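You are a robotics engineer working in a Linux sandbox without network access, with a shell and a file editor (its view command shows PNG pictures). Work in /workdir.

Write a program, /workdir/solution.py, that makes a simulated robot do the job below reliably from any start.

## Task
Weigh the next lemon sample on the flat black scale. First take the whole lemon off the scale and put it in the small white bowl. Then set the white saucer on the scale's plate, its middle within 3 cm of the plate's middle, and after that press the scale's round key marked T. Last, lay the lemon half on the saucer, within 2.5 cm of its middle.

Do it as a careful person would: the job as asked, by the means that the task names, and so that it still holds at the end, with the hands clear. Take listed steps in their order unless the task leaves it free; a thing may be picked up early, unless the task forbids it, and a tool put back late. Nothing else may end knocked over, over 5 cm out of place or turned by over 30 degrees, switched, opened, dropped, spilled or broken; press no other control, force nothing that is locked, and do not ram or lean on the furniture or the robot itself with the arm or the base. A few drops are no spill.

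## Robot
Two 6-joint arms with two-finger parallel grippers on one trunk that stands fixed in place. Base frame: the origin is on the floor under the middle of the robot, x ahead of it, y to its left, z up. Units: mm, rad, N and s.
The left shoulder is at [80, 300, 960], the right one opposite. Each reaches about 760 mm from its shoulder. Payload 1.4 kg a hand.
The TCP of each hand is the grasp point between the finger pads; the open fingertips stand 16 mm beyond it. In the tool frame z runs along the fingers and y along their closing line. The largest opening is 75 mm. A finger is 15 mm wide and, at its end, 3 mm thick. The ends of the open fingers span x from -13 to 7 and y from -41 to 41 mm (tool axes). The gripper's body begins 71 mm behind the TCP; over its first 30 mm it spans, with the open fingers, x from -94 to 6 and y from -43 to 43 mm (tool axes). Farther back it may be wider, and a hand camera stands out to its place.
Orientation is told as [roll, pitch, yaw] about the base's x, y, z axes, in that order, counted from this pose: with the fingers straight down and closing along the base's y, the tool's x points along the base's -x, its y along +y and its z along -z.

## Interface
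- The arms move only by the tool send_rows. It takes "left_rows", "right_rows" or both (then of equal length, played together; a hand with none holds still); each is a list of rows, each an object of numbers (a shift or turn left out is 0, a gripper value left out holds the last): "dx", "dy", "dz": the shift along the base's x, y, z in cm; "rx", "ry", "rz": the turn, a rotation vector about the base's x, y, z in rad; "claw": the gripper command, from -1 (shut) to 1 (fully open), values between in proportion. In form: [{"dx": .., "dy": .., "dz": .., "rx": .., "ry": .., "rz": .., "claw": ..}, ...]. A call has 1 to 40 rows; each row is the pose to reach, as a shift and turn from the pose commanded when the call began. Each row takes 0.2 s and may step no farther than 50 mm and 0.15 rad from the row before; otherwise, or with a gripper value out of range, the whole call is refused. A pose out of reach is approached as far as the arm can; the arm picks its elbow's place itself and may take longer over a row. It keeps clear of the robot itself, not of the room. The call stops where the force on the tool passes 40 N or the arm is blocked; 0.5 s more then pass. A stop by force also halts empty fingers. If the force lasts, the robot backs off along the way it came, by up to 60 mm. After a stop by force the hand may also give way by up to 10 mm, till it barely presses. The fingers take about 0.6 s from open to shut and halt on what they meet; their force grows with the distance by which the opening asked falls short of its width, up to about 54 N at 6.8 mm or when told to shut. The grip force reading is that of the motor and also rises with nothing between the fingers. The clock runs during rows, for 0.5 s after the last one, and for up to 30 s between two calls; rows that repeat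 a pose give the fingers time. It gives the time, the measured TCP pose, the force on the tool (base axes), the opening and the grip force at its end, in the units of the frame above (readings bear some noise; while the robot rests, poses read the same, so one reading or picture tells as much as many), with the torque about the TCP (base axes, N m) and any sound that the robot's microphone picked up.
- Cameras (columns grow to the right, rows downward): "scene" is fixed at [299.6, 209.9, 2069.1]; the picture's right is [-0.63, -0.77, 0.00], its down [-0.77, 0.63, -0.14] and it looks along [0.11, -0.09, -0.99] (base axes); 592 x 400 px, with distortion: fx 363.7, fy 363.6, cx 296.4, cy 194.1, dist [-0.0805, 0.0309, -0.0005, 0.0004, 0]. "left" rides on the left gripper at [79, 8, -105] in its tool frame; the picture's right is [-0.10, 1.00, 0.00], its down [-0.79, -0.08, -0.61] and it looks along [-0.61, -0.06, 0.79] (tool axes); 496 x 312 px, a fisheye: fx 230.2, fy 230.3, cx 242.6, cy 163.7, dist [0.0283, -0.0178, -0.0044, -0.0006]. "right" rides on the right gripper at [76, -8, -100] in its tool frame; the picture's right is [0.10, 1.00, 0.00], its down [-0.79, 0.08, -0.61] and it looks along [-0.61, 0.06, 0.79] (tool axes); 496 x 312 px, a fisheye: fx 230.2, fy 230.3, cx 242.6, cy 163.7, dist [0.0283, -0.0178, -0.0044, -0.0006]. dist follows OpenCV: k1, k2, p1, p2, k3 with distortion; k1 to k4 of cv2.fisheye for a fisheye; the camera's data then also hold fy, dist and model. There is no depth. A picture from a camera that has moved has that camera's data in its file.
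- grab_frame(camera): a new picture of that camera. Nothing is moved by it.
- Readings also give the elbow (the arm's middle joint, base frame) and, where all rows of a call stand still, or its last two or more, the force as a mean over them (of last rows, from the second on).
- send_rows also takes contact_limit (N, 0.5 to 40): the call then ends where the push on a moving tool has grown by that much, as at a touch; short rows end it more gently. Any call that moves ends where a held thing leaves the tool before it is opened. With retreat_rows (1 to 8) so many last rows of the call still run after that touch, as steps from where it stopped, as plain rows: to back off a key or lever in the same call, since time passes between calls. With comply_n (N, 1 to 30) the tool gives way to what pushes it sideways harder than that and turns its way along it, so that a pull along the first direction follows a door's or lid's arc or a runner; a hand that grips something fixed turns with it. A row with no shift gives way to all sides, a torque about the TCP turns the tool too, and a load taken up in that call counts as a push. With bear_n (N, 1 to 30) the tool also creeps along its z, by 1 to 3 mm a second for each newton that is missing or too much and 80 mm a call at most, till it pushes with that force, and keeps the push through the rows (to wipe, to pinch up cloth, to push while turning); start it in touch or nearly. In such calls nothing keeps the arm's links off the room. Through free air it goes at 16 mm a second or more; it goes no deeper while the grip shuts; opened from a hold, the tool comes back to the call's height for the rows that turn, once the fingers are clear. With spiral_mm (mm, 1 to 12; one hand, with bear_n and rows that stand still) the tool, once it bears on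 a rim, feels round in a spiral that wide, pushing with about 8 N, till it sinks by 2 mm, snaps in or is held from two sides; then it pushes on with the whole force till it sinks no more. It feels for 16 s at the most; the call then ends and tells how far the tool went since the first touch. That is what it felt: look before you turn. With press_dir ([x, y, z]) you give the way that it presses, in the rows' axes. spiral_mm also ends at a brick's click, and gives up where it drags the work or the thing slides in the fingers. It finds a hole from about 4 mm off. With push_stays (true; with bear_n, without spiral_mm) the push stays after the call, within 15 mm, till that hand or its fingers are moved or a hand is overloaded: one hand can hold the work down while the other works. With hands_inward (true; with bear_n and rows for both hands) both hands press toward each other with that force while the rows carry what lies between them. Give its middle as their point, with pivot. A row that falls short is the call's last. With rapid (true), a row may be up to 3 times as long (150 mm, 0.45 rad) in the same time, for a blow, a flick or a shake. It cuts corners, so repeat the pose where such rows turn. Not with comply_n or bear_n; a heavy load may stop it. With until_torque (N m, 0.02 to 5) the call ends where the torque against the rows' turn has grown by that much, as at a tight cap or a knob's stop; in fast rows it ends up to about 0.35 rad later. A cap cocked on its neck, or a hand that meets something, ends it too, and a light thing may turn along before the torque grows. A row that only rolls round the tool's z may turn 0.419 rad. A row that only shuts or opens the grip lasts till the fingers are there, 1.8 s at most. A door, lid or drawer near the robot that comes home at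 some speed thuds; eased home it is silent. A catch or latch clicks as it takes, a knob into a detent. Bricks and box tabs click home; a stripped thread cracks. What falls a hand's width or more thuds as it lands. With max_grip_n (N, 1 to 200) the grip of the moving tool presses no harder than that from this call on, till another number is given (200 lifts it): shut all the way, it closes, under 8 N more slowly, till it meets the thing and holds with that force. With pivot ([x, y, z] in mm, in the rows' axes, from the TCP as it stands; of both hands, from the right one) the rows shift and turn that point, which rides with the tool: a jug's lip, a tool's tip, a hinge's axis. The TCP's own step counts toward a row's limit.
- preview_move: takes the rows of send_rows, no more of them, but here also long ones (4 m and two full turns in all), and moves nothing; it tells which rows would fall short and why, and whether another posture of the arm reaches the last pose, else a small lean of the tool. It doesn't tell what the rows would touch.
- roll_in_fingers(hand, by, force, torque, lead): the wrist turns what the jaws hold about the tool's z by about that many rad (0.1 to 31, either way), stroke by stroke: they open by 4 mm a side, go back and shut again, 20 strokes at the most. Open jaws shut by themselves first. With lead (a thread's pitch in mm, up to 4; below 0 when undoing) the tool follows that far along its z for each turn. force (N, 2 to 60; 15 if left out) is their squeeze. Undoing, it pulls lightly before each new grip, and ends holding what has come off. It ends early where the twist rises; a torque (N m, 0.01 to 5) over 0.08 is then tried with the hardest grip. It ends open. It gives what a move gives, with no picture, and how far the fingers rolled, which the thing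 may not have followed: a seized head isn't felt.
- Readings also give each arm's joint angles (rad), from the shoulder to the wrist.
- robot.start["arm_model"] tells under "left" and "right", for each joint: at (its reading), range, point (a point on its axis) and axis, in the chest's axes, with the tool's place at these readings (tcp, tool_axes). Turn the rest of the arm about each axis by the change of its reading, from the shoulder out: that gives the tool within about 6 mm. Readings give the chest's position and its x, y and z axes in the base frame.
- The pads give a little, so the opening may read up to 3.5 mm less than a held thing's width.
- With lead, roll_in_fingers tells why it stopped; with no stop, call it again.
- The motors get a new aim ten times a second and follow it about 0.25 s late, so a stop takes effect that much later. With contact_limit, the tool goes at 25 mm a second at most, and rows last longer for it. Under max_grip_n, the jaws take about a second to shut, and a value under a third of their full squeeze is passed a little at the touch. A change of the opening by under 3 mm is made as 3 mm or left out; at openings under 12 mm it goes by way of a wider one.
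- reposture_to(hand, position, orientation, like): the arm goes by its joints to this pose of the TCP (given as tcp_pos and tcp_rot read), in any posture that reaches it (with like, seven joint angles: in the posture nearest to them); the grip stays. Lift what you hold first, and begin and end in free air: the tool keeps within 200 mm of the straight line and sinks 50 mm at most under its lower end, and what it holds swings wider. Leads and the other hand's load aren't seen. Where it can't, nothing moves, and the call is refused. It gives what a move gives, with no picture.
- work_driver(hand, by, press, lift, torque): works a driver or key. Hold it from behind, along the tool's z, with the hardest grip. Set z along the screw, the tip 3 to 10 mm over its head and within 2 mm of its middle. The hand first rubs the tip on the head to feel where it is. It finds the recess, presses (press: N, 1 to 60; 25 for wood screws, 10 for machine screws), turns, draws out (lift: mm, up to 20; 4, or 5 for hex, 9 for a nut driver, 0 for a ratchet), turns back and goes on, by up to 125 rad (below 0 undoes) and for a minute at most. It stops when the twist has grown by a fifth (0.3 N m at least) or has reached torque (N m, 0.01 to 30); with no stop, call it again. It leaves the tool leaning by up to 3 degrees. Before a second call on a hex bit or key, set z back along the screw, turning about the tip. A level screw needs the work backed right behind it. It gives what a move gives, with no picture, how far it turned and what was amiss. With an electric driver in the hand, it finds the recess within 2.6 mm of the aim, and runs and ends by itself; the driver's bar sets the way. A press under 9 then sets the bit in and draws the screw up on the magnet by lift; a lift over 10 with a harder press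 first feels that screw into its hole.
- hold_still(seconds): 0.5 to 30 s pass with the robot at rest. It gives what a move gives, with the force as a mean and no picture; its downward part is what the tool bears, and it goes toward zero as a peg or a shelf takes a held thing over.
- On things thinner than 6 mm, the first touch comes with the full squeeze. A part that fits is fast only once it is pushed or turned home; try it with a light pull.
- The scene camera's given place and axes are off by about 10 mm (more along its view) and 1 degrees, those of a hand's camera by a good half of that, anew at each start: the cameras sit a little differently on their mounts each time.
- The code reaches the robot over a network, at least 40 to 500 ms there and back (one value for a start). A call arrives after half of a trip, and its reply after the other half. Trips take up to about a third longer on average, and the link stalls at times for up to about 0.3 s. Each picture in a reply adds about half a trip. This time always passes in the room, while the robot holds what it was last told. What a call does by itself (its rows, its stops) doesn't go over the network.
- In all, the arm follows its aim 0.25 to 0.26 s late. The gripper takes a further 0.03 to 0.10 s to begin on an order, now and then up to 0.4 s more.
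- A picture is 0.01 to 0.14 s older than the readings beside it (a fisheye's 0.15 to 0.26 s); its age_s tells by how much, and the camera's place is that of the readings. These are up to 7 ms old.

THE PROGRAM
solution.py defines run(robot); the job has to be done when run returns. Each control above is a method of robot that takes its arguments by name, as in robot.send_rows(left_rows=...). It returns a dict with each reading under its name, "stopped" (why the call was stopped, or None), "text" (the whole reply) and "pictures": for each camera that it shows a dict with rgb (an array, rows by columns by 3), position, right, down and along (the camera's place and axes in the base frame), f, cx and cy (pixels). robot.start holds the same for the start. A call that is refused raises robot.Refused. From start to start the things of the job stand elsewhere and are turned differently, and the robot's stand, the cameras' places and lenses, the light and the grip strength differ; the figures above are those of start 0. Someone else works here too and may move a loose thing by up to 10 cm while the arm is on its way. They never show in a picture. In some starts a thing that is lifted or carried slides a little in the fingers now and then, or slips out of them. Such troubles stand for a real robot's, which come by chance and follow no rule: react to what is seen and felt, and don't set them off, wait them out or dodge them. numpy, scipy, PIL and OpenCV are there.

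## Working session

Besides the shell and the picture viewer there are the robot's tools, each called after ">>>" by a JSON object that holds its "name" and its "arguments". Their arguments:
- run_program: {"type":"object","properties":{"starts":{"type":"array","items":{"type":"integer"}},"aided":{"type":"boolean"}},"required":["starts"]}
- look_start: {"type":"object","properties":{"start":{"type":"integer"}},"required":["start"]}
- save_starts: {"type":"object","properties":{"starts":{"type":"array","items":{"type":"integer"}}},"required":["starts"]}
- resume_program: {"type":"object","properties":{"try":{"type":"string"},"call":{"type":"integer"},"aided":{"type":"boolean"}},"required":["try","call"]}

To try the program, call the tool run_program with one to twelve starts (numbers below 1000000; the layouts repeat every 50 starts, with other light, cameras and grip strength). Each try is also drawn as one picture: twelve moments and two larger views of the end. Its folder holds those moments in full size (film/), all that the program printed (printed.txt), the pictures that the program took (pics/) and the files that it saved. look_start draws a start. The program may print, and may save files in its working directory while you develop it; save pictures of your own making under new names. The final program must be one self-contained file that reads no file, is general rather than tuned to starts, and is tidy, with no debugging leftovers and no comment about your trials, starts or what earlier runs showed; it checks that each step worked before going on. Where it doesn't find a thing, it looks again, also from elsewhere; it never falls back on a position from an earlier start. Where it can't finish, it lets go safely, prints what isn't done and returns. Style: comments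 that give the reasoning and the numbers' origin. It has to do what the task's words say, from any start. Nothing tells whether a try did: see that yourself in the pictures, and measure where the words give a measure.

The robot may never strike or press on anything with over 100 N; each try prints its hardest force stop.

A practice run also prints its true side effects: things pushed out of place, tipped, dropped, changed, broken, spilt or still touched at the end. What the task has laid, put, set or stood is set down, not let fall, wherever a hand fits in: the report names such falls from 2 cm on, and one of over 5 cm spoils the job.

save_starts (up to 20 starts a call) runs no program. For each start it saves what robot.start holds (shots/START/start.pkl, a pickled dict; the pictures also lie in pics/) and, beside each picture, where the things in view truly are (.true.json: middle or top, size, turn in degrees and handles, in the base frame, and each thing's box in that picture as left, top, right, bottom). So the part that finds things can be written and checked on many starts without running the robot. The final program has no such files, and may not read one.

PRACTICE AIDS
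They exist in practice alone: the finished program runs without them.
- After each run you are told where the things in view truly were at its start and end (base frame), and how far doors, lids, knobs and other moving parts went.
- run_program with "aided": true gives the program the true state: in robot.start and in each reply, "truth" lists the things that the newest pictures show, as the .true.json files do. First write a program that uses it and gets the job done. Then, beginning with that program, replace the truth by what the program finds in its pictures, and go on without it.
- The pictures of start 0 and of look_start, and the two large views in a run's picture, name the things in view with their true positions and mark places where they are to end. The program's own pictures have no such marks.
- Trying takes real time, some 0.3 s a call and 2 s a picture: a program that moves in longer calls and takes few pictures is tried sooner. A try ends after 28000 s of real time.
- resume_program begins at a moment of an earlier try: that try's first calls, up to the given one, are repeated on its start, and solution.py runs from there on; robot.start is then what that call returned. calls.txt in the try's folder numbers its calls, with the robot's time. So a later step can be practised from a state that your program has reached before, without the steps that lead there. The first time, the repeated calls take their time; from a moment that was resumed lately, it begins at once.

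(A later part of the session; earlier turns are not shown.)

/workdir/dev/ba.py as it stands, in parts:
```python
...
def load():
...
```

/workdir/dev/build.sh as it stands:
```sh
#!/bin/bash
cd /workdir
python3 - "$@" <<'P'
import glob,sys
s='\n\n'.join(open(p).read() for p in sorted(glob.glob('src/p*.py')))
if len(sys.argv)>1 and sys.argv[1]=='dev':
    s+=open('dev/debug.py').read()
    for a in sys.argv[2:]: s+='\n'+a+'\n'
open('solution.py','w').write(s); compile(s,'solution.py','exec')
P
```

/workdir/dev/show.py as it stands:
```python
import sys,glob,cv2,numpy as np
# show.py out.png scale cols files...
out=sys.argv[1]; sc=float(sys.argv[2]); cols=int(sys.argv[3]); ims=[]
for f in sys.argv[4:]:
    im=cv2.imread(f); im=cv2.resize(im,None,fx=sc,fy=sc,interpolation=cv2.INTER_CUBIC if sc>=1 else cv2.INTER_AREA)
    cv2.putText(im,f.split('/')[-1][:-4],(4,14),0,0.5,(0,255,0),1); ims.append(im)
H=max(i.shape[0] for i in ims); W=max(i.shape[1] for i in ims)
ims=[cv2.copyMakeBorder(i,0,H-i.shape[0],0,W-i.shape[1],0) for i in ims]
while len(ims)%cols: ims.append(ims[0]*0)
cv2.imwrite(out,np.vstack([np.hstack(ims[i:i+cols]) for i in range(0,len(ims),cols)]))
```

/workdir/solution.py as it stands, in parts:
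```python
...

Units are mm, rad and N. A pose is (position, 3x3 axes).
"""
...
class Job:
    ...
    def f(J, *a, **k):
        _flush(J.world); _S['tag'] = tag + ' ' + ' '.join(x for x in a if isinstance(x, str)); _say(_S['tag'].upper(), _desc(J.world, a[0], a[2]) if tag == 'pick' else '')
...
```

View /workdir/v/a.png

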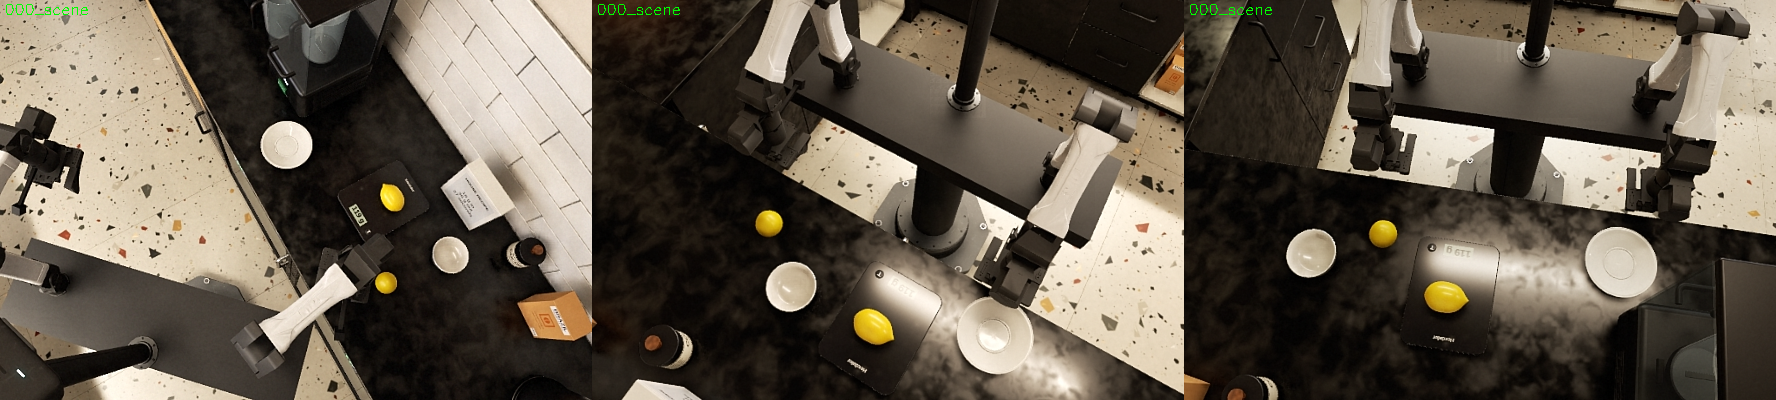

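>>> {"name": "run_program", "arguments": {"starts": [1025,1032,1037], "aided": true}}

```text
start 1025: the program ran to its end; ended at 229 s after 101 calls; force stops 0; side effects: none; picture: runs/029_start1025/film.png
truly, at the start (base frame, mm): lemon middle [537.0, -550.0, 966.0]; sugar bowl middle [426.0, -738.0, 941.0], turned -135.0 degrees; saucer middle [619.0, -223.0, 930.0], turned -2.0 degrees; kitchen scale tare button middle [433.0, -510.0, 939.0], slid to -0.0 (shut 0.0, open 2.0); lemon half middle [313.0, -591.0, 939.0], turned -14.0 degrees; kitchen scale middle [532.0, -532.0, 929.0], turned -135.0 degrees
truly, at the end (base frame, mm): lemon middle [420.0, -736.0, 953.0]; sugar bowl middle [424.0, -738.0, 941.0], turned -135.0 degrees; saucer middle [547.0, -546.0, 948.0], turned -14.0 degrees; kitchen scale pan top [545.0, -545.0, 938.0], turned -135.0 degrees; kitchen scale tare button middle [433.0, -510.0, 939.0], slid to -0.0 (shut 0.0, open 2.0); lemon half middle [544.0, -544.0, 963.0], turned 9.0 degrees; kitchen scale middle [532.0, -532.0, 929.0], turned -135.0 degrees
truly, parts that move: kitchen scale tare button slides from 0 (shut) to 2 (open) mm: -0 at the start, -0 to 2 on the way, -0 at the end; blender start key slides from 0 (shut) to 4 (open) mm: -0 at the start, -0 to -0 on the way, -0 at the end

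start 1032: the program ran to its end; ended at 256 s after 106 calls; force stops 0; side effects: none; picture: runs/029_start1032/film.png
truly, at the start (base frame, mm): lemon middle [596.0, 114.0, 966.0]; sugar bowl middle [610.0, -66.0, 941.0], turned 166.0 degrees; saucer middle [484.0, 324.0, 930.0], turned -3.0 degrees; kitchen scale pan top [598.0, 123.0, 938.0], turned -90.0 degrees; kitchen scale tare button middle [494.0, 68.0, 939.0], slid to -0.0 (shut 0.0, open 2.0); lemon half middle [517.0, -199.0, 939.0], turned -49.0 degrees; kitchen scale middle [580.0, 123.0, 929.0], turned -90.0 degrees; soy drink carton middle [522.0, 349.0, 602.0], turned -90.0 degrees; whole milk carton middle [522.0, 237.0, 602.0], turned -89.0 degrees; blender start key middle [616.0, 480.0, 982.0], slid to -0.0 (shut 0.0, open 4.0); cold brew bottle middle [523.0, -316.0, 573.0], turned -91.0 degrees; cold brew bottle middle [522.0, -224.0, 573.0], turned -89.0 degrees; oat drink carton middle [520.0, 461.0, 602.0], turned -91.0 degrees; oat drink carton middle [520.0, 126.0, 602.0], turned -91.0 degrees; bottle fridge door middle [410.0, -272.0, 490.0], turned to 0.0 degrees (shut 0.0, open 100.0); cold brew bottle middle [523.0, -410.0, 573.0], turned -89.0 degrees
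truly, at the end (base frame, mm): lemon middle [608.0, -67.0, 953.0]; sugar bowl middle [608.0, -66.0, 941.0], turned 166.0 degrees; saucer middle [600.0, 123.0, 948.0], turned -17.0 degrees; kitchen scale pan top [598.0, 123.0, 938.0], turned -90.0 degrees; kitchen scale tare button middle [494.0, 68.0, 939.0], slid to -0.0 (shut 0.0, open 2.0); lemon half middle [601.0, 124.0, 963.0], turned -28.0 degrees; kitchen scale middle [580.0, 123.0, 929.0], turned -90.0 degrees; blender start key middle [616.0, 480.0, 982.0], slid to -0.0 (shut 0.0, open 4.0)
truly, parts that move: kitchen scale tare button slides from 0 (shut) to 2 (open) mm: -0 at the start, -0 to 2 on the way, -0 at the end; blender start key slides from 0 (shut) to 4 (open) mm: -0 at the start, -0 to -0 on the way, -0 at the end; bottle fridge door turns from 0 (shut) to 100 (open) degrees: 0 at the start, 0 to 0 on the way, 0 at the end; blender sound hood turns from 0 (shut) to 95 (open) degrees: -0 at the start, -0 to -0 on the way, -0 at the end

start 1037: the program ran to its end; ended at 276 s after 104 calls; force stops 0; side effects: none; picture: runs/029_start1037/film.png
truly, at the start (base frame, mm): lemon middle [648.0, -109.0, 966.0]; sugar bowl middle [602.0, -389.0, 941.0], turned 99.0 degrees; saucer middle [516.0, 233.0, 930.0], turned -51.0 degrees; kitchen scale pan top [650.0, -100.0, 938.0], turned -90.0 degrees; kitchen scale tare button middle [546.0, -155.0, 939.0], slid to -0.0 (shut 0.0, open 2.0); lemon half middle [529.0, -264.0, 939.0], turned 171.0 degrees; blender start key middle [616.0, 330.0, 982.0], slid to -0.0 (shut 0.0, open 4.0); oat drink carton middle [520.0, 311.0, 602.0], turned -91.0 degrees; soy drink carton middle [522.0, 199.0, 602.0], turned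 -90.0 degrees; kitchen scale middle [632.0, -100.0, 929.0], turned -90.0 degrees; whole milk carton middle [523.0, 423.0, 602.0], turned -90.0 degrees; cold brew bottle middle [522.0, -281.0, 573.0], turned -93.0 degrees; cold brew bottle middle [522.0, -374.0, 573.0], turned -89.0 degrees; cold brew bottle middle [521.0, -188.0, 573.0], turned -89.0 degrees; milk fridge door middle [410.0, 198.0, 490.0], turned to 0.0 degrees (shut 0.0, open 100.0); whole milk carton middle [522.0, 87.0, 602.0], turned -89.0 degrees
truly, at the end (base frame, mm): lemon middle [596.0, -390.0, 953.0]; sugar bowl middle [602.0, -389.0, 941.0], turned 100.0 degrees; saucer middle [655.0, -96.0, 948.0], turned -67.0 degrees; kitchen scale pan top [650.0, -100.0, 938.0], turned -90.0 degrees; kitchen scale tare button middle [546.0, -155.0, 939.0], slid to -0.0 (shut 0.0, open 2.0); lemon half middle [652.0, -95.0, 963.0], turned -153.0 degrees; blender start key middle [616.0, 330.0, 982.0], slid to -0.0 (shut 0.0, open 4.0); kitchen scale middle [632.0, -100.0, 929.0], turned -90.0 degrees
truly, parts that move: kitchen scale tare button slides from 0 (shut) to 2 (open) mm: -0 at the start, -0 to 1.3 on the way, -0 at the end; blender start key slides from 0 (shut) to 4 (open) mm: -0 at the start, -0 to -0 on the way, -0 at the end; milk fridge door turns from 0 (shut) to 100 (open) degrees: 0 at the start, 0 to 0 on the way, 0 at the end; bottle fridge door turns from 0 (shut) to 100 (open) degrees: 0 at the start, 0 to 0 on the way, 0 at the end
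```

```bash
cd /workdir && for d in runs/026_*; do echo == $d; grep -E "search|pressed|text width|!!|SETBACK" $d/trace.txt | cut -c1-170; done
```

```text
== runs/026_*
grep: runs/026_*/trace.txt: No such file or directory
```

```bash
cd /workdir && ls -d runs/02[3-9]*; for d in runs/029_*; do echo == $d; grep -E "search|pressed|text width|!!|SETBACK" $d/trace.txt | cut -c1-170; done
```

```text
runs/023_start311
runs/024_start311
runs/025_start311
runs/029_start1025
runs/029_start1032
runs/029_start1037
== runs/029_start1025
[  0.0]   search scene saucer True [ 605.4 -187.1  928.3]
[  0.0]   search scene bowl True [ 418.  -699.7  926.4]
[  0.0]   search scene half False 
[  0.0]   search scene lemon True [ 531.  -514.7  958. ]
[  0.0]   search scene scale True [ 462.6 -437.   938. ]
[ 31.5]   search scene half True [ 310.9 -572.9  938.5]
[131.0]   search right scale False 
[135.2]   search right scale False 
[140.3]   search right scale False 
[172.9]   !! None ['heard: click']
[172.9]   pressed F [5.1, -3.0, 6.7] tip-key [ 0.1 -0.5 -3. ]
[177.8]   text width 28.0
== runs/029_start1032
[  0.0]   search scene saucer True [494.1 326.2 925. ]
[  0.0]   search scene bowl True [624.9 -61.3 932.4]
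[  0.0]   search scene half True [ 535.3 -188.7  952.9]
[  0.0]   search scene lemon True [607.4 117.6 961.3]
[  0.0]   search scene scale False 
[ 40.4]   search scene scale False 
[ 40.4]   search left scale False 
[ 40.4]   search right scale True [487.2 112.  938. ]
[ 75.2]   search left lemon False 
[101.5]   search left bowl False 
[187.9]   !! None ['heard: click']
[187.9]   pressed F [6.3, -2.2, 5.4] tip-key [ 0.5 -0.5 -1.9]
[192.7]   text width 29.0
== runs/029_start1037
[  0.0]   search scene saucer True [525.  220.2 928.1]
[  0.0]   search scene bowl True [ 612.3 -399.6  932.5]
[  0.0]   search scene half True [ 541.9 -271.9  952.4]
[  0.0]   search scene lemon True [ 655.6 -117.9  962.3]
[  0.0]   search scene scale False 
[ 43.8]   search scene scale False 
[ 43.8]   search left scale False 
[ 43.8]   search right scale False 
[ 53.0]   search left scale False 
[ 53.0]   search scene scale False 
[ 64.3]   search right scale True [ 544.3 -105.7  938. ]
[207.0]   !! None ['heard: click']
[207.0]   pressed F [4.3, 2.5, 5.4] tip-key [ 0.5  0.6 -1.2]
[212.3]   text width 28.0
```

```bash
cd /workdir && cp -r src src_bak_029 && dev/build.sh && grep -c "DEV ONLY" solution.py; md5sum solution.py
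```

```text
0
86bb9c03ac251df9d57557f5edf5c43f  solution.py
```

>>> {"name": "run_program", "arguments": {"starts": [2020,2124,2227,2328,2441,2542,2644,2749,2830,2934]}}

```text
start 2020: the program ran to its end; ended at 220 s after 95 calls; force stops 0; side effects: none; picture: runs/030_start2020/film.png
truly, at the start (base frame, mm): lemon middle [607.0, -59.0, 966.0]; sugar bowl middle [661.0, -270.0, 941.0], turned -90.0 degrees; saucer middle [424.0, 195.0, 930.0], turned -136.0 degrees; kitchen scale pan top [609.0, -50.0, 938.0], turned -90.0 degrees; kitchen scale tare button middle [505.0, -105.0, 939.0], slid to -0.0 (shut 0.0, open 2.0); lemon half middle [549.0, -248.0, 939.0], turned -60.0 degrees; blender start key middle [566.0, 380.0, 982.0], slid to -0.0 (shut 0.0, open 4.0); blender jar middle [663.0, 380.0, 1165.0], turned -90.0 degrees
truly, at the end (base frame, mm): lemon middle [654.0, -274.0, 953.0]; sugar bowl middle [659.0, -272.0, 941.0], turned -91.0 degrees; saucer middle [610.0, -51.0, 948.0], turned -172.0 degrees; kitchen scale pan top [609.0, -50.0, 938.0], turned -90.0 degrees; kitchen scale tare button middle [505.0, -105.0, 939.0], slid to -0.0 (shut 0.0, open 2.0); lemon half middle [606.0, -49.0, 963.0], turned -41.0 degrees; blender start key middle [566.0, 380.0, 982.0], slid to -0.0 (shut 0.0, open 4.0); kitchen scale middle [591.0, -50.0, 929.0], turned -90.0 degrees; blender jar middle [663.0, 380.0, 1165.0], turned -90.0 degrees
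truly, parts that move: kitchen scale tare button slides from 0 (shut) to 2 (open) mm: -0 at the start, -0 to 1.6 on the way, -0 at the end; blender start key slides from 0 (shut) to 4 (open) mm: -0 at the start, -0 to -0 on the way, -0 at the end

start 2124: the program ran to its end; ended at 249 s after 96 calls; force stops 0; side effects: none; picture: runs/030_start2124/film.png
truly, at the start (base frame, mm): lemon middle [540.0, -9.0, 966.0]; sugar bowl middle [602.0, -355.0, 941.0], turned 3.0 degrees; saucer middle [532.0, 217.0, 930.0], turned -149.0 degrees; kitchen scale pan top [542.0, 0.0, 938.0], turned -90.0 degrees; kitchen scale tare button middle [438.0, -55.0, 939.0], slid to -0.0 (shut 0.0, open 2.0); lemon half middle [439.0, -311.0, 939.0], turned -137.0 degrees; blender start key middle [616.0, 430.0, 982.0], slid to -0.0 (shut 0.0, open 4.0); soy drink carton middle [522.0, 299.0, 602.0], turned -90.0 degrees; kitchen scale middle [524.0, 0.0, 929.0], turned -90.0 degrees; oat drink carton middle [520.0, 411.0, 602.0], turned -91.0 degrees; whole milk carton middle [522.0, 187.0, 602.0], turned -89.0 degrees; cold brew bottle middle [522.0, -274.0, 573.0], turned -89.0 degrees; cold brew bottle middle [523.0, -366.0, 573.0], turned -91.0 degrees; bottle fridge door middle [410.0, -322.0, 490.0], turned to 0.0 degrees (shut 0.0, open 100.0); milk fridge door middle [410.0, 298.0, 490.0], turned to 0.0 degrees (shut 0.0, open 100.0); cold brew bottle middle [522.0, -181.0, 573.0], turned -93.0 degrees
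truly, at the end (base frame, mm): lemon middle [596.0, -358.0, 953.0]; sugar bowl middle [601.0, -356.0, 941.0], turned 5.0 degrees; saucer middle [543.0, -3.0, 948.0], turned -171.0 degrees; kitchen scale pan top [542.0, 0.0, 938.0], turned -90.0 degrees; kitchen scale tare button middle [438.0, -55.0, 939.0], slid to -0.0 (shut 0.0, open 2.0); lemon half middle [541.0, -3.0, 963.0], turned -120.0 degrees; blender start key middle [616.0, 430.0, 982.0], slid to -0.0 (shut 0.0, open 4.0); kitchen scale middle [524.0, 0.0, 929.0], turned -90.0 degrees
truly, parts that move: kitchen scale tare button slides from 0 (shut) to 2 (open) mm: -0 at the start, -0 to 0.7 on the way, -0 at the end; blender start key slides from 0 (shut) to 4 (open) mm: -0 at the start, -0 to -0 on the way, -0 at the end; bottle fridge door turns from 0 (shut) to 100 (open) degrees: 0 at the start, 0 to 0 on the way, 0 at the end; milk fridge door turns from 0 (shut) to 100 (open) degrees: 0 at the start, 0 to 0 on the way, 0 at the end; kettle lid turns from 0 (shut) to 82 (open) degrees: -0 at the start, -0 to -0 on the way, -0 at the end

start 2227: the program ran to its end; ended at 276 s after 104 calls; force stops 0; side effects: none; picture: runs/030_start2227/film.png
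truly, at the start (base frame, mm): lemon middle [555.0, -9.0, 966.0]; sugar bowl middle [609.0, -220.0, 941.0], turned -90.0 degrees; saucer middle [538.0, 254.0, 930.0], turned 1.0 degrees; kitchen scale pan top [557.0, 0.0, 938.0], turned -90.0 degrees; kitchen scale tare button middle [453.0, -55.0, 939.0], slid to -0.0 (shut 0.0, open 2.0); lemon half middle [462.0, -155.0, 939.0], turned 116.0 degrees; blender start key middle [516.0, 430.0, 982.0], slid to -0.0 (shut 0.0, open 4.0); blender jar middle [613.0, 430.0, 1165.0], turned -90.0 degrees; kitchen scale middle [539.0, 0.0, 929.0], turned -90.0 degrees; blender sound hood middle [616.0, 430.0, 1288.0], turned to -0.0 degrees (shut 0.0, open 95.0)
truly, at the end (base frame, mm): lemon middle [606.0, -223.0, 953.0]; sugar bowl middle [610.0, -221.0, 941.0], turned -87.0 degrees; saucer middle [554.0, -2.0, 948.0], turned -31.0 degrees; kitchen scale pan top [557.0, 0.0, 938.0], turned -90.0 degrees; kitchen scale tare button middle [453.0, -55.0, 939.0], slid to -0.0 (shut 0.0, open 2.0); lemon half middle [552.0, -2.0, 963.0], turned 118.0 degrees; blender start key middle [516.0, 430.0, 982.0], slid to -0.0 (shut 0.0, open 4.0); blender jar middle [613.0, 430.0, 1165.0], turned -90.0 degrees; kitchen scale middle [539.0, 0.0, 929.0], turned -90.0 degrees
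truly, parts that move: kitchen scale tare button slides from 0 (shut) to 2 (open) mm: -0 at the start, -0 to 1.8 on the way, -0 at the end; blender start key slides from 0 (shut) to 4 (open) mm: -0 at the start, -0 to -0 on the way, -0 at the end; blender sound hood turns from 0 (shut) to 95 (open) degrees: -0 at the start, -0 to -0 on the way, -0 at the end

start 2328: the program ran to its end; ended at 251 s after 100 calls; force stops 0; side effects: none; picture: runs/030_start2328/film.png
truly, at the start (base frame, mm): lemon middle [635.0, 91.0, 966.0]; sugar bowl middle [609.0, -203.0, 941.0], turned 22.0 degrees; saucer middle [468.0, 435.0, 930.0], turned -15.0 degrees; kitchen scale pan top [637.0, 100.0, 938.0], turned -90.0 degrees; kitchen scale tare button middle [533.0, 45.0, 939.0], slid to -0.0 (shut 0.0, open 2.0); lemon half middle [562.0, -54.0, 939.0], turned 103.0 degrees; whole milk carton middle [522.0, 287.0, 602.0], turned -89.0 degrees; kitchen scale middle [619.0, 100.0, 929.0], turned -90.0 degrees; soy drink carton middle [522.0, 399.0, 602.0], turned -90.0 degrees; oat drink carton middle [520.0, 176.0, 602.0], turned -91.0 degrees; cold brew bottle middle [523.0, -266.0, 573.0], turned -91.0 degrees; blender start key middle [616.0, 530.0, 982.0], slid to -0.0 (shut 0.0, open 4.0); cold brew bottle middle [523.0, -360.0, 573.0], turned -89.0 degrees; cold brew bottle middle [522.0, -174.0, 573.0], turned -89.0 degrees; bottle fridge door middle [410.0, -222.0, 490.0], turned to 0.0 degrees (shut 0.0, open 100.0); milk fridge door middle [410.0, 398.0, 490.0], turned to 0.0 degrees (shut 0.0, open 100.0)
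truly, at the end (base frame, mm): lemon middle [601.0, -204.0, 953.0]; sugar bowl middle [608.0, -203.0, 941.0], turned 20.0 degrees; saucer middle [638.0, 100.0, 948.0], turned -45.0 degrees; kitchen scale pan top [637.0, 100.0, 938.0], turned -90.0 degrees; kitchen scale tare button middle [533.0, 45.0, 939.0], slid to -0.0 (shut 0.0, open 2.0); lemon half middle [635.0, 104.0, 963.0], turned 105.0 degrees; kitchen scale middle [619.0, 100.0, 929.0], turned -90.0 degrees; blender start key middle [616.0, 530.0, 982.0], slid to -0.0 (shut 0.0, open 4.0)
truly, parts that move: kitchen scale tare button slides from 0 (shut) to 2 (open) mm: -0 at the start, -0 to 2 on the way, -0 at the end; blender start key slides from 0 (shut) to 4 (open) mm: -0 at the start, -0 to -0 on the way, -0 at the end; bottle fridge door turns from 0 (shut) to 100 (open) degrees: 0 at the start, 0 to 0 on the way, 0 at the end; milk fridge door turns from 0 (shut) to 100 (open) degrees: 0 at the start, 0 to 0 on the way, 0 at the end; kettle lid turns from 0 (shut) to 82 (open) degrees: -0 at the start, -0 to -0 on the way, -0 at the end

start 2441: the program ran to its end; ended at 231 s after 95 calls; force stops 0; side effects: none; picture: runs/030_start2441/film.png
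truly, at the start (base frame, mm): lemon middle [574.0, -9.0, 966.0]; sugar bowl middle [559.0, -271.0, 941.0], turned -84.0 degrees; saucer middle [375.0, 289.0, 930.0], turned 177.0 degrees; kitchen scale pan top [576.0, 0.0, 938.0], turned -90.0 degrees; kitchen scale tare button middle [472.0, -55.0, 939.0], slid to -0.0 (shut 0.0, open 2.0); lemon half middle [412.0, -159.0, 939.0], turned 124.0 degrees; blender start key middle [516.0, 430.0, 982.0], slid to -0.0 (shut 0.0, open 4.0); blender jar middle [613.0, 430.0, 1165.0], turned -90.0 degrees; kitchen scale middle [558.0, 0.0, 929.0], turned -90.0 degrees; blender sound hood middle [616.0, 430.0, 1288.0], turned to -0.0 degrees (shut 0.0, open 95.0)
truly, at the end (base frame, mm): lemon middle [552.0, -275.0, 953.0]; sugar bowl middle [558.0, -273.0, 941.0], turned -81.0 degrees; saucer middle [576.0, 0.0, 948.0], turned 138.0 degrees; kitchen scale pan top [576.0, 0.0, 938.0], turned -90.0 degrees; kitchen scale tare button middle [472.0, -55.0, 939.0], slid to -0.0 (shut 0.0, open 2.0); lemon half middle [574.0, -1.0, 963.0], turned 147.0 degrees; blender start key middle [516.0, 430.0, 982.0], slid to -0.0 (shut 0.0, open 4.0); blender jar middle [613.0, 430.0, 1165.0], turned -90.0 degrees; kitchen scale middle [558.0, 0.0, 929.0], turned -90.0 degrees
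truly, parts that move: kitchen scale tare button slides from 0 (shut) to 2 (open) mm: -0 at the start, -0 to 2 on the way, -0 at the end; blender start key slides from 0 (shut) to 4 (open) mm: -0 at the start, -0 to -0 on the way, -0 at the end; blender sound hood turns from 0 (shut) to 95 (open) degrees: -0 at the start, -0 to -0 on the way, -0 at the end

start 2542: the program ran to its end; ended at 215 s after 95 calls; force stops 0; side effects: none; picture: runs/030_start2542/film.png
truly, at the start (base frame, mm): lemon middle [649.0, 41.0, 966.0]; sugar bowl middle [605.0, -169.0, 941.0], turned 151.0 degrees; saucer middle [463.0, 257.0, 930.0], turned 179.0 degrees; kitchen scale pan top [651.0, 50.0, 938.0], turned -90.0 degrees; kitchen scale tare button middle [547.0, -5.0, 939.0], slid to -0.0 (shut 0.0, open 2.0); lemon half middle [462.0, -177.0, 939.0], turned 66.0 degrees; blender start key middle [616.0, 480.0, 982.0], slid to -0.0 (shut 0.0, open 4.0); soy drink carton middle [522.0, 349.0, 602.0], turned -90.0 degrees; oat drink carton middle [520.0, 461.0, 602.0], turned -91.0 degrees; cold brew bottle middle [523.0, -316.0, 573.0], turned -91.0 degrees; whole milk carton middle [522.0, 237.0, 602.0], turned -89.0 degrees; cold brew bottle middle [522.0, -224.0, 573.0], turned -89.0 degrees; bottle fridge door middle [410.0, -272.0, 490.0], turned to 0.0 degrees (shut 0.0, open 100.0); cold brew bottle middle [523.0, -410.0, 573.0], turned -89.0 degrees; milk fridge door middle [410.0, 348.0, 490.0], turned to 0.0 degrees (shut 0.0, open 100.0); whole milk carton middle [523.0, 573.0, 602.0], turned -90.0 degrees
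truly, at the end (base frame, mm): lemon middle [599.0, -170.0, 953.0]; sugar bowl middle [605.0, -169.0, 941.0], turned 151.0 degrees; saucer middle [651.0, 50.0, 948.0], turned 163.0 degrees; kitchen scale pan top [651.0, 50.0, 938.0], turned -90.0 degrees; kitchen scale tare button middle [547.0, -5.0, 939.0], slid to -0.0 (shut 0.0, open 2.0); lemon half middle [649.0, 52.0, 963.0], turned 104.0 degrees; blender start key middle [616.0, 480.0, 982.0], slid to -0.0 (shut 0.0, open 4.0)
truly, parts that move: kitchen scale tare button slides from 0 (shut) to 2 (open) mm: -0 at the start, -0 to 2 on the way, -0 at the end; blender start key slides from 0 (shut) to 4 (open) mm: -0 at the start, -0 to -0 on the way, -0 at the end; bottle fridge door turns from 0 (shut) to 100 (open) degrees: 0 at the start, 0 to 0 on the way, 0 at the end; milk fridge door turns from 0 (shut) to 100 (open) degrees: 0 at the start, 0 to 0 on the way, 0 at the end

start 2644: the program ran to its end; ended at 276 s after 110 calls; force stops 0; side effects: none; picture: runs/030_start2644/film.png
truly, at the start (base frame, mm): lemon middle [596.0, 37.0, 966.0]; sugar bowl middle [660.0, -242.0, 941.0], turned -80.0 degrees; saucer middle [529.0, 360.0, 930.0], turned 158.0 degrees; kitchen scale pan top [598.0, 46.0, 938.0], turned -90.0 degrees; kitchen scale tare button middle [494.0, -9.0, 939.0], slid to -0.0 (shut 0.0, open 2.0); lemon half middle [497.0, -238.0, 939.0], turned -62.0 degrees; blender start key middle [616.0, 430.0, 982.0], slid to -0.0 (shut 0.0, open 4.0); soy drink carton middle [522.0, 299.0, 602.0], turned -90.0 degrees; kitchen scale middle [580.0, 46.0, 929.0], turned -90.0 degrees; oat drink carton middle [520.0, 411.0, 602.0], turned -91.0 degrees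; whole milk carton middle [522.0, 187.0, 602.0], turned -89.0 degrees; cold brew bottle middle [522.0, -274.0, 573.0], turned -89.0 degrees; cold brew bottle middle [523.0, -366.0, 573.0], turned -91.0 degrees; milk fridge door middle [410.0, 298.0, 490.0], turned to 0.0 degrees (shut 0.0, open 100.0); bottle fridge door middle [410.0, -322.0, 490.0], turned to 0.0 degrees (shut 0.0, open 100.0); cold brew bottle middle [522.0, -181.0, 573.0], turned -93.0 degrees
truly, at the end (base frame, mm): lemon middle [652.0, -243.0, 953.0]; sugar bowl middle [659.0, -244.0, 941.0], turned -79.0 degrees; saucer middle [600.0, 47.0, 948.0], turned 136.0 degrees; kitchen scale pan top [598.0, 46.0, 938.0], turned -90.0 degrees; kitchen scale tare button middle [494.0, -9.0, 939.0], slid to -0.0 (shut 0.0, open 2.0); lemon half middle [602.0, 53.0, 963.0], turned -79.0 degrees; blender start key middle [616.0, 430.0, 982.0], slid to -0.0 (shut 0.0, open 4.0); kitchen scale middle [580.0, 46.0, 929.0], turned -90.0 degrees
truly, parts that move: kitchen scale tare button slides from 0 (shut) to 2 (open) mm: -0 at the start, -0 to 1.3 on the way, -0 at the end; blender start key slides from 0 (shut) to 4 (open) mm: -0 at the start, -0 to -0 on the way, -0 at the end; milk fridge door turns from 0 (shut) to 100 (open) degrees: 0 at the start, 0 to 0 on the way, 0 at the end; bottle fridge door turns from 0 (shut) to 100 (open) degrees: 0 at the start, 0 to 0 on the way, 0 at the end; blender sound hood turns from 0 (shut) to 95 (open) degrees: -0 at the start, -0 to -0 on the way, -0 at the end
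Setback: the lemon is not as it was.

start 2749: the program ran to its end; ended at 248 s after 96 calls; force stops 0; side effects: none; picture: runs/030_start2749/film.png
truly, at the start (base frame, mm): lemon middle [649.0, 41.0, 966.0]; sugar bowl middle [703.0, -170.0, 941.0], turned -90.0 degrees; saucer middle [517.0, 297.0, 930.0], turned 85.0 degrees; kitchen scale pan top [651.0, 50.0, 938.0], turned -90.0 degrees; kitchen scale tare button middle [547.0, -5.0, 939.0], slid to -0.0 (shut 0.0, open 2.0); lemon half middle [503.0, -176.0, 939.0], turned -171.0 degrees; blender start key middle [566.0, 480.0, 982.0], slid to -0.0 (shut 0.0, open 4.0); kitchen scale middle [633.0, 50.0, 929.0], turned -90.0 degrees; blender jar middle [663.0, 480.0, 1165.0], turned -90.0 degrees
truly, at the end (base frame, mm): lemon middle [697.0, -169.0, 953.0]; sugar bowl middle [703.0, -170.0, 941.0], turned -89.0 degrees; saucer middle [657.0, 47.0, 948.0], turned 62.0 degrees; kitchen scale pan top [651.0, 50.0, 938.0], turned -90.0 degrees; kitchen scale tare button middle [547.0, -5.0, 939.0], slid to -0.0 (shut 0.0, open 2.0); lemon half middle [658.0, 48.0, 963.0], turned -139.0 degrees; blender start key middle [566.0, 480.0, 982.0], slid to -0.0 (shut 0.0, open 4.0)
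truly, parts that move: kitchen scale tare button slides from 0 (shut) to 2 (open) mm: -0 at the start, -0 to 2 on the way, -0 at the end; blender start key slides from 0 (shut) to 4 (open) mm: -0 at the start, -0 to -0 on the way, -0 at the end; blender sound hood turns from 0 (shut) to 95 (open) degrees: -0 at the start, -0 to -0 on the way, -0 at the end

start 2830: the program ran to its end; ended at 261 s after 102 calls; force stops 0; side effects: none; picture: runs/030_start2830/film.png
truly, at the start (base frame, mm): lemon middle [598.0, -9.0, 966.0]; sugar bowl middle [636.0, -271.0, 941.0], turned 180.0 degrees; saucer middle [554.0, 240.0, 930.0], turned 34.0 degrees; kitchen scale pan top [600.0, 0.0, 938.0], turned -90.0 degrees; kitchen scale tare button middle [496.0, -55.0, 939.0], slid to -0.0 (shut 0.0, open 2.0); lemon half middle [513.0, -149.0, 939.0], turned -134.0 degrees; blender start key middle [666.0, 430.0, 982.0], slid to -0.0 (shut 0.0, open 4.0); soy drink carton middle [572.0, 299.0, 602.0], turned -90.0 degrees; kitchen scale middle [582.0, 0.0, 929.0], turned -90.0 degrees; oat drink carton middle [570.0, 411.0, 602.0], turned -91.0 degrees; whole milk carton middle [572.0, 187.0, 602.0], turned -89.0 degrees; cold brew bottle middle [572.0, -274.0, 573.0], turned -89.0 degrees; milk fridge door middle [460.0, 298.0, 490.0], turned to 0.0 degrees (shut 0.0, open 100.0); bottle fridge door middle [460.0, -322.0, 490.0], turned to 0.0 degrees (shut 0.0, open 100.0); cold brew bottle middle [573.0, -366.0, 573.0], turned -91.0 degrees; cold brew bottle middle [572.0, -181.0, 573.0], turned -93.0 degrees
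truly, at the end (base frame, mm): lemon middle [632.0, -272.0, 953.0]; sugar bowl middle [636.0, -271.0, 941.0], turned 180.0 degrees; saucer middle [603.0, -2.0, 948.0], turned 24.0 degrees; kitchen scale pan top [600.0, 0.0, 938.0], turned -90.0 degrees; kitchen scale tare button middle [496.0, -55.0, 939.0], slid to -0.0 (shut 0.0, open 2.0); lemon half middle [599.0, -2.0, 963.0], turned -124.0 degrees; blender start key middle [666.0, 430.0, 982.0], slid to -0.0 (shut 0.0, open 4.0)
truly, parts that move: kitchen scale tare button slides from 0 (shut) to 2 (open) mm: -0 at the start, -0 to 1.9 on the way, -0 at the end; blender start key slides from 0 (shut) to 4 (open) mm: -0 at the start, -0 to -0 on the way, -0 at the end; milk fridge door turns from 0 (shut) to 100 (open) degrees: 0 at the start, 0 to 0 on the way, 0 at the end; bottle fridge door turns from 0 (shut) to 100 (open) degrees: 0 at the start, 0 to 0 on the way, 0 at the end

start 2934: the program ran to its end; ended at 254 s after 102 calls; force stops 0; side effects: none; picture: runs/030_start2934/film.png
truly, at the start (base frame, mm): lemon middle [627.0, -9.0, 966.0]; sugar bowl middle [681.0, -220.0, 941.0], turned -90.0 degrees; saucer middle [505.0, 257.0, 930.0], turned 106.0 degrees; kitchen scale pan top [629.0, 0.0, 938.0], turned -90.0 degrees; kitchen scale tare button middle [525.0, -55.0, 939.0], slid to -0.0 (shut 0.0, open 2.0); lemon half middle [512.0, -253.0, 939.0], turned 80.0 degrees; blender start key middle [516.0, 430.0, 982.0], slid to -0.0 (shut 0.0, open 4.0); blender jar middle [613.0, 430.0, 1165.0], turned -90.0 degrees; blender sound hood middle [616.0, 430.0, 1288.0], turned to -0.0 degrees (shut 0.0, open 95.0); kitchen scale middle [611.0, 0.0,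 929.0], turned -90.0 degrees
truly, at the end (base frame, mm): lemon middle [677.0, -222.0, 953.0]; sugar bowl middle [680.0, -221.0, 941.0], turned -90.0 degrees; saucer middle [628.0, -1.0, 948.0], turned 85.0 degrees; kitchen scale pan top [629.0, 0.0, 938.0], turned -90.0 degrees; kitchen scale tare button middle [525.0, -55.0, 939.0], slid to -0.0 (shut 0.0, open 2.0); lemon half middle [630.0, 0.0, 963.0], turned 87.0 degrees; blender start key middle [516.0, 430.0, 982.0], slid to -0.0 (shut 0.0, open 4.0); blender jar middle [613.0, 430.0, 1165.0], turned -90.0 degrees; blender sound hood middle [616.0, 430.0, 1288.0], turned to -0.0 degrees (shut 0.0, open 95.0)
truly, parts that move: kitchen scale tare button slides from 0 (shut) to 2 (open) mm: -0 at the start, -0 to 2 on the way, -0 at the end; blender start key slides from 0 (shut) to 4 (open) mm: -0 at the start, -0 to -0 on the way, -0 at the end; blender sound hood turns from 0 (shut) to 95 (open) degrees: -0 at the start, -0 to -0 on the way, -0 at the end
```

```bash
cd /workdir && md5sum solution.py runs/030_start2020/solution.py && ls runs/030_start2124/film | tail -4 && cat > dev/t_display.py <<'P'
import glob,json,sys,cv2,numpy as np
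# rectified crop of the display in the last hand picture that shows it largest, from the camera's own data
KEY={2020:(505,-105),2124:(438,-55),2227:(453,-55),2328:(533,45),2441:(472,-55),2542:(547,-5),2644:(494,-9),2749:(547,-5),2830:(496,-55),2934:(525,-55)}
tiles=[]
for s,(kx,ky) in KEY.items():
    d=glob.glob('/workdir/runs/030_start%d'%s)[0]; best=None
    hand=[f for f in sorted(glob.glob(d+'/pics/*.png')) if 'scene' not in f]
    scene=sorted(glob.glob(d+'/pics/*scene.png'))
    def crop(f,half=(45,75)):
        c=json.load(open(f[:-4]+'.json')); c=c.get('camera',c) if 'position' not in c else c
        R=np.array([c['right'],c['down'],c['along']]); X,Y=np.meshgrid(np.arange(half[0],-half[0],-.5),np.arange(half[1],-half[1],-.5),indexing='ij')
        P=(np.stack([kx+X,ky+40+Y,938+0*X],-1)-c['position'])@R.T
        K=np.array([[c['f'],0,c['cx']],[0,c.get('fy',c['f']),c['cy']],[0,0,1]]); z=np.zeros(3); D=np.array(c['dist'],float)
        uv=(cv2.fisheye.projectPoints(P.reshape(-1,1,3),z,z,K,D) if c.get('model')=='fisheye' else cv2.projectPoints(P.reshape(-1,1,3),z,z,K,D))[0].reshape(*X.shape,2).astype(np.float32)
        return cv2.remap(cv2.imread(f),uv,None,cv2.INTER_CUBIC)
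    # the last hand picture before the second to last scene picture is the one taken after the press
    after=[f for f in hand if f<scene[-2]][-1]
    a,b=crop(after),crop(scene[-1])
    cv2.putText(a,'%d after T'%s,(4,14),0,.5,(0,255,0),1); cv2.putText(b,'end',(4,14),0,.5,(0,255,0),1)
    tiles.append(np.vstack([a,b]))
cv2.imwrite('/workdir/v/a.png',np.vstack([np.hstack(tiles[:5]),np.hstack(tiles[5:])]))
P
python3 dev/t_display.py; python3 - <<'P'
import numpy as np
# lemon, bowl(start), bowl(end), saucer, pan, half
R={2020:((654,-274),(661,-270),(659,-272),(610,-51),(609,-50),(606,-49)),
2124:((596,-358),(602,-355),(601,-356),(543,-3),(542,0),(541,-3)),
2227:((606,-223),(609,-220),(610,-221),(554,-2),(557,0),(552,-2)),
2328:((601,-204),(609,-203),(608,-203),(638,100),(637,100),(635,104)),
2441:((552,-275),(559,-271),(558,-273),(576,0),(576,0),(574,-1)),
2542:((599,-170),(605,-169),(605,-169),(651,50),(651,50),(649,52)),
2644:((652,-243),(660,-242),(659,-244),(600,47),(598,46),(602,53)),
2749:((697,-169),(703,-170),(703,-170),(657,47),(651,50),(658,48)),
2830:((632,-272),(636,-271),(636,-271),(603,-2),(600,0),(599,-2)),
2934:((677,-222),(681,-220),(680,-221),(628,-1),(629,0),(630,0))}
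for s,v in R.items():
    l,b0,b,sa,p,h=map(np.array,v); n=np.linalg.norm
    print(s,'lemon-bowl %.1f bowl moved %.1f saucer-plate %.1f half-saucer %.1f'%(n(l-b),n(b-b0),n(sa-p),n(h-sa)))
P
```

```text
86bb9c03ac251df9d57557f5edf5c43f  solution.py
86bb9c03ac251df9d57557f5edf5c43f  runs/030_start2020/solution.py
08_168s.png
09_200s.png
10_228s.png
11_249s.png
2020 lemon-bowl 5.4 bowl moved 2.8 saucer-plate 1.4 half-saucer 4.5
2124 lemon-bowl 5.4 bowl moved 1.4 saucer-plate 3.2 half-saucer 2.0
2227 lemon-bowl 4.5 bowl moved 1.4 saucer-plate 3.6 half-saucer 2.0
2328 lemon-bowl 7.1 bowl moved 1.0 saucer-plate 1.0 half-saucer 5.0
2441 lemon-bowl 6.3 bowl moved 2.2 saucer-plate 0.0 half-saucer 2.2
2542 lemon-bowl 6.1 bowl moved 0.0 saucer-plate 0.0 half-saucer 2.8
2644 lemon-bowl 7.1 bowl moved 2.2 saucer-plate 2.2 half-saucer 6.3
2749 lemon-bowl 6.1 bowl moved 0.0 saucer-plate 6.7 half-saucer 1.4
2830 lemon-bowl 4.1 bowl moved 0.0 saucer-plate 3.6 half-saucer 4.0
2934 lemon-bowl 3.2 bowl moved 1.4 saucer-plate 1.4 half-saucer 2.2
```

View /workdir/v/a.png

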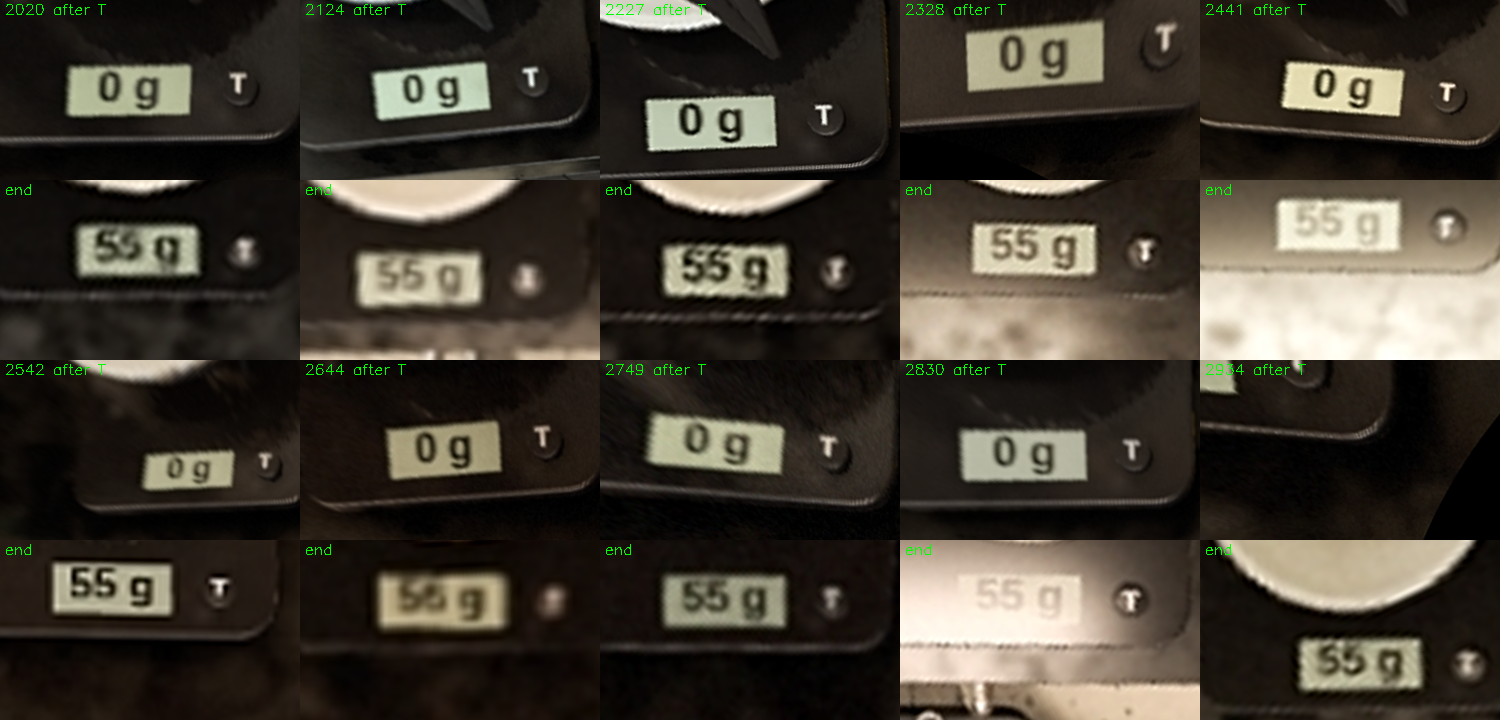

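View /workdir/runs/030_start2644/film.png

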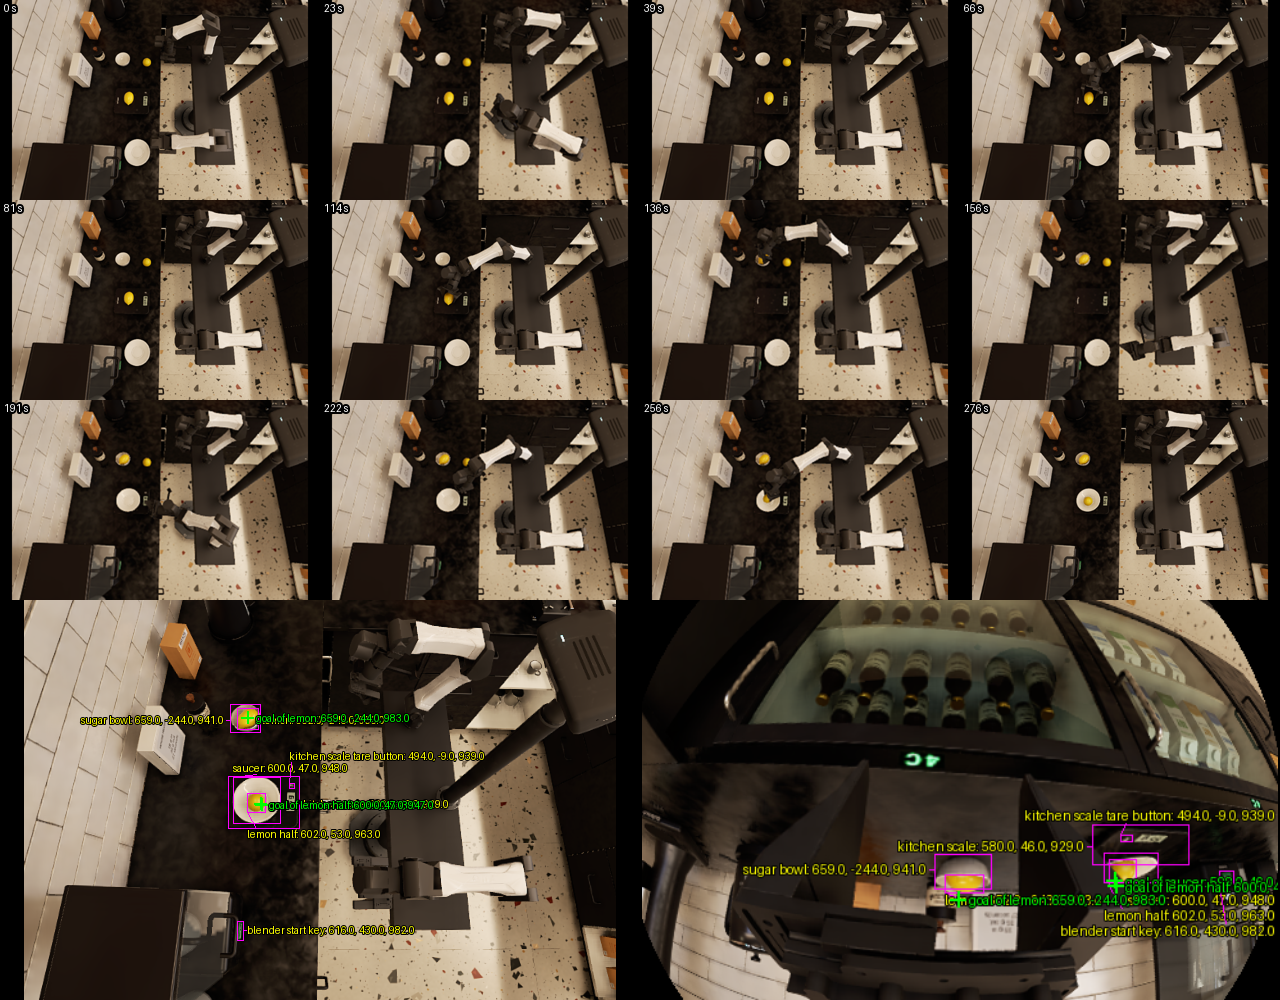

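```bash
cd /workdir && P=runs/030_start2644/pics; ls $P/*.png | sed 's/.*\///' | head -22 | tr '\n' ' '; python3 dev/show.py v/a.png 0.8 4 $(ls $P/*.png | sed -n 7,14p)
```

```text
000_left.png 000_right.png 000_scene.png 009_left.png 013_right.png 016_scene.png 019_right.png 021_right.png 024_right.png 025_scene.png 027_right.png 028_scene.png 033_scene.png 036_right.png 038_right.png 041_right.png 043_right.png 044_scene.png 049_right.png 052_right.png 054_right.png 056_right.png 
```

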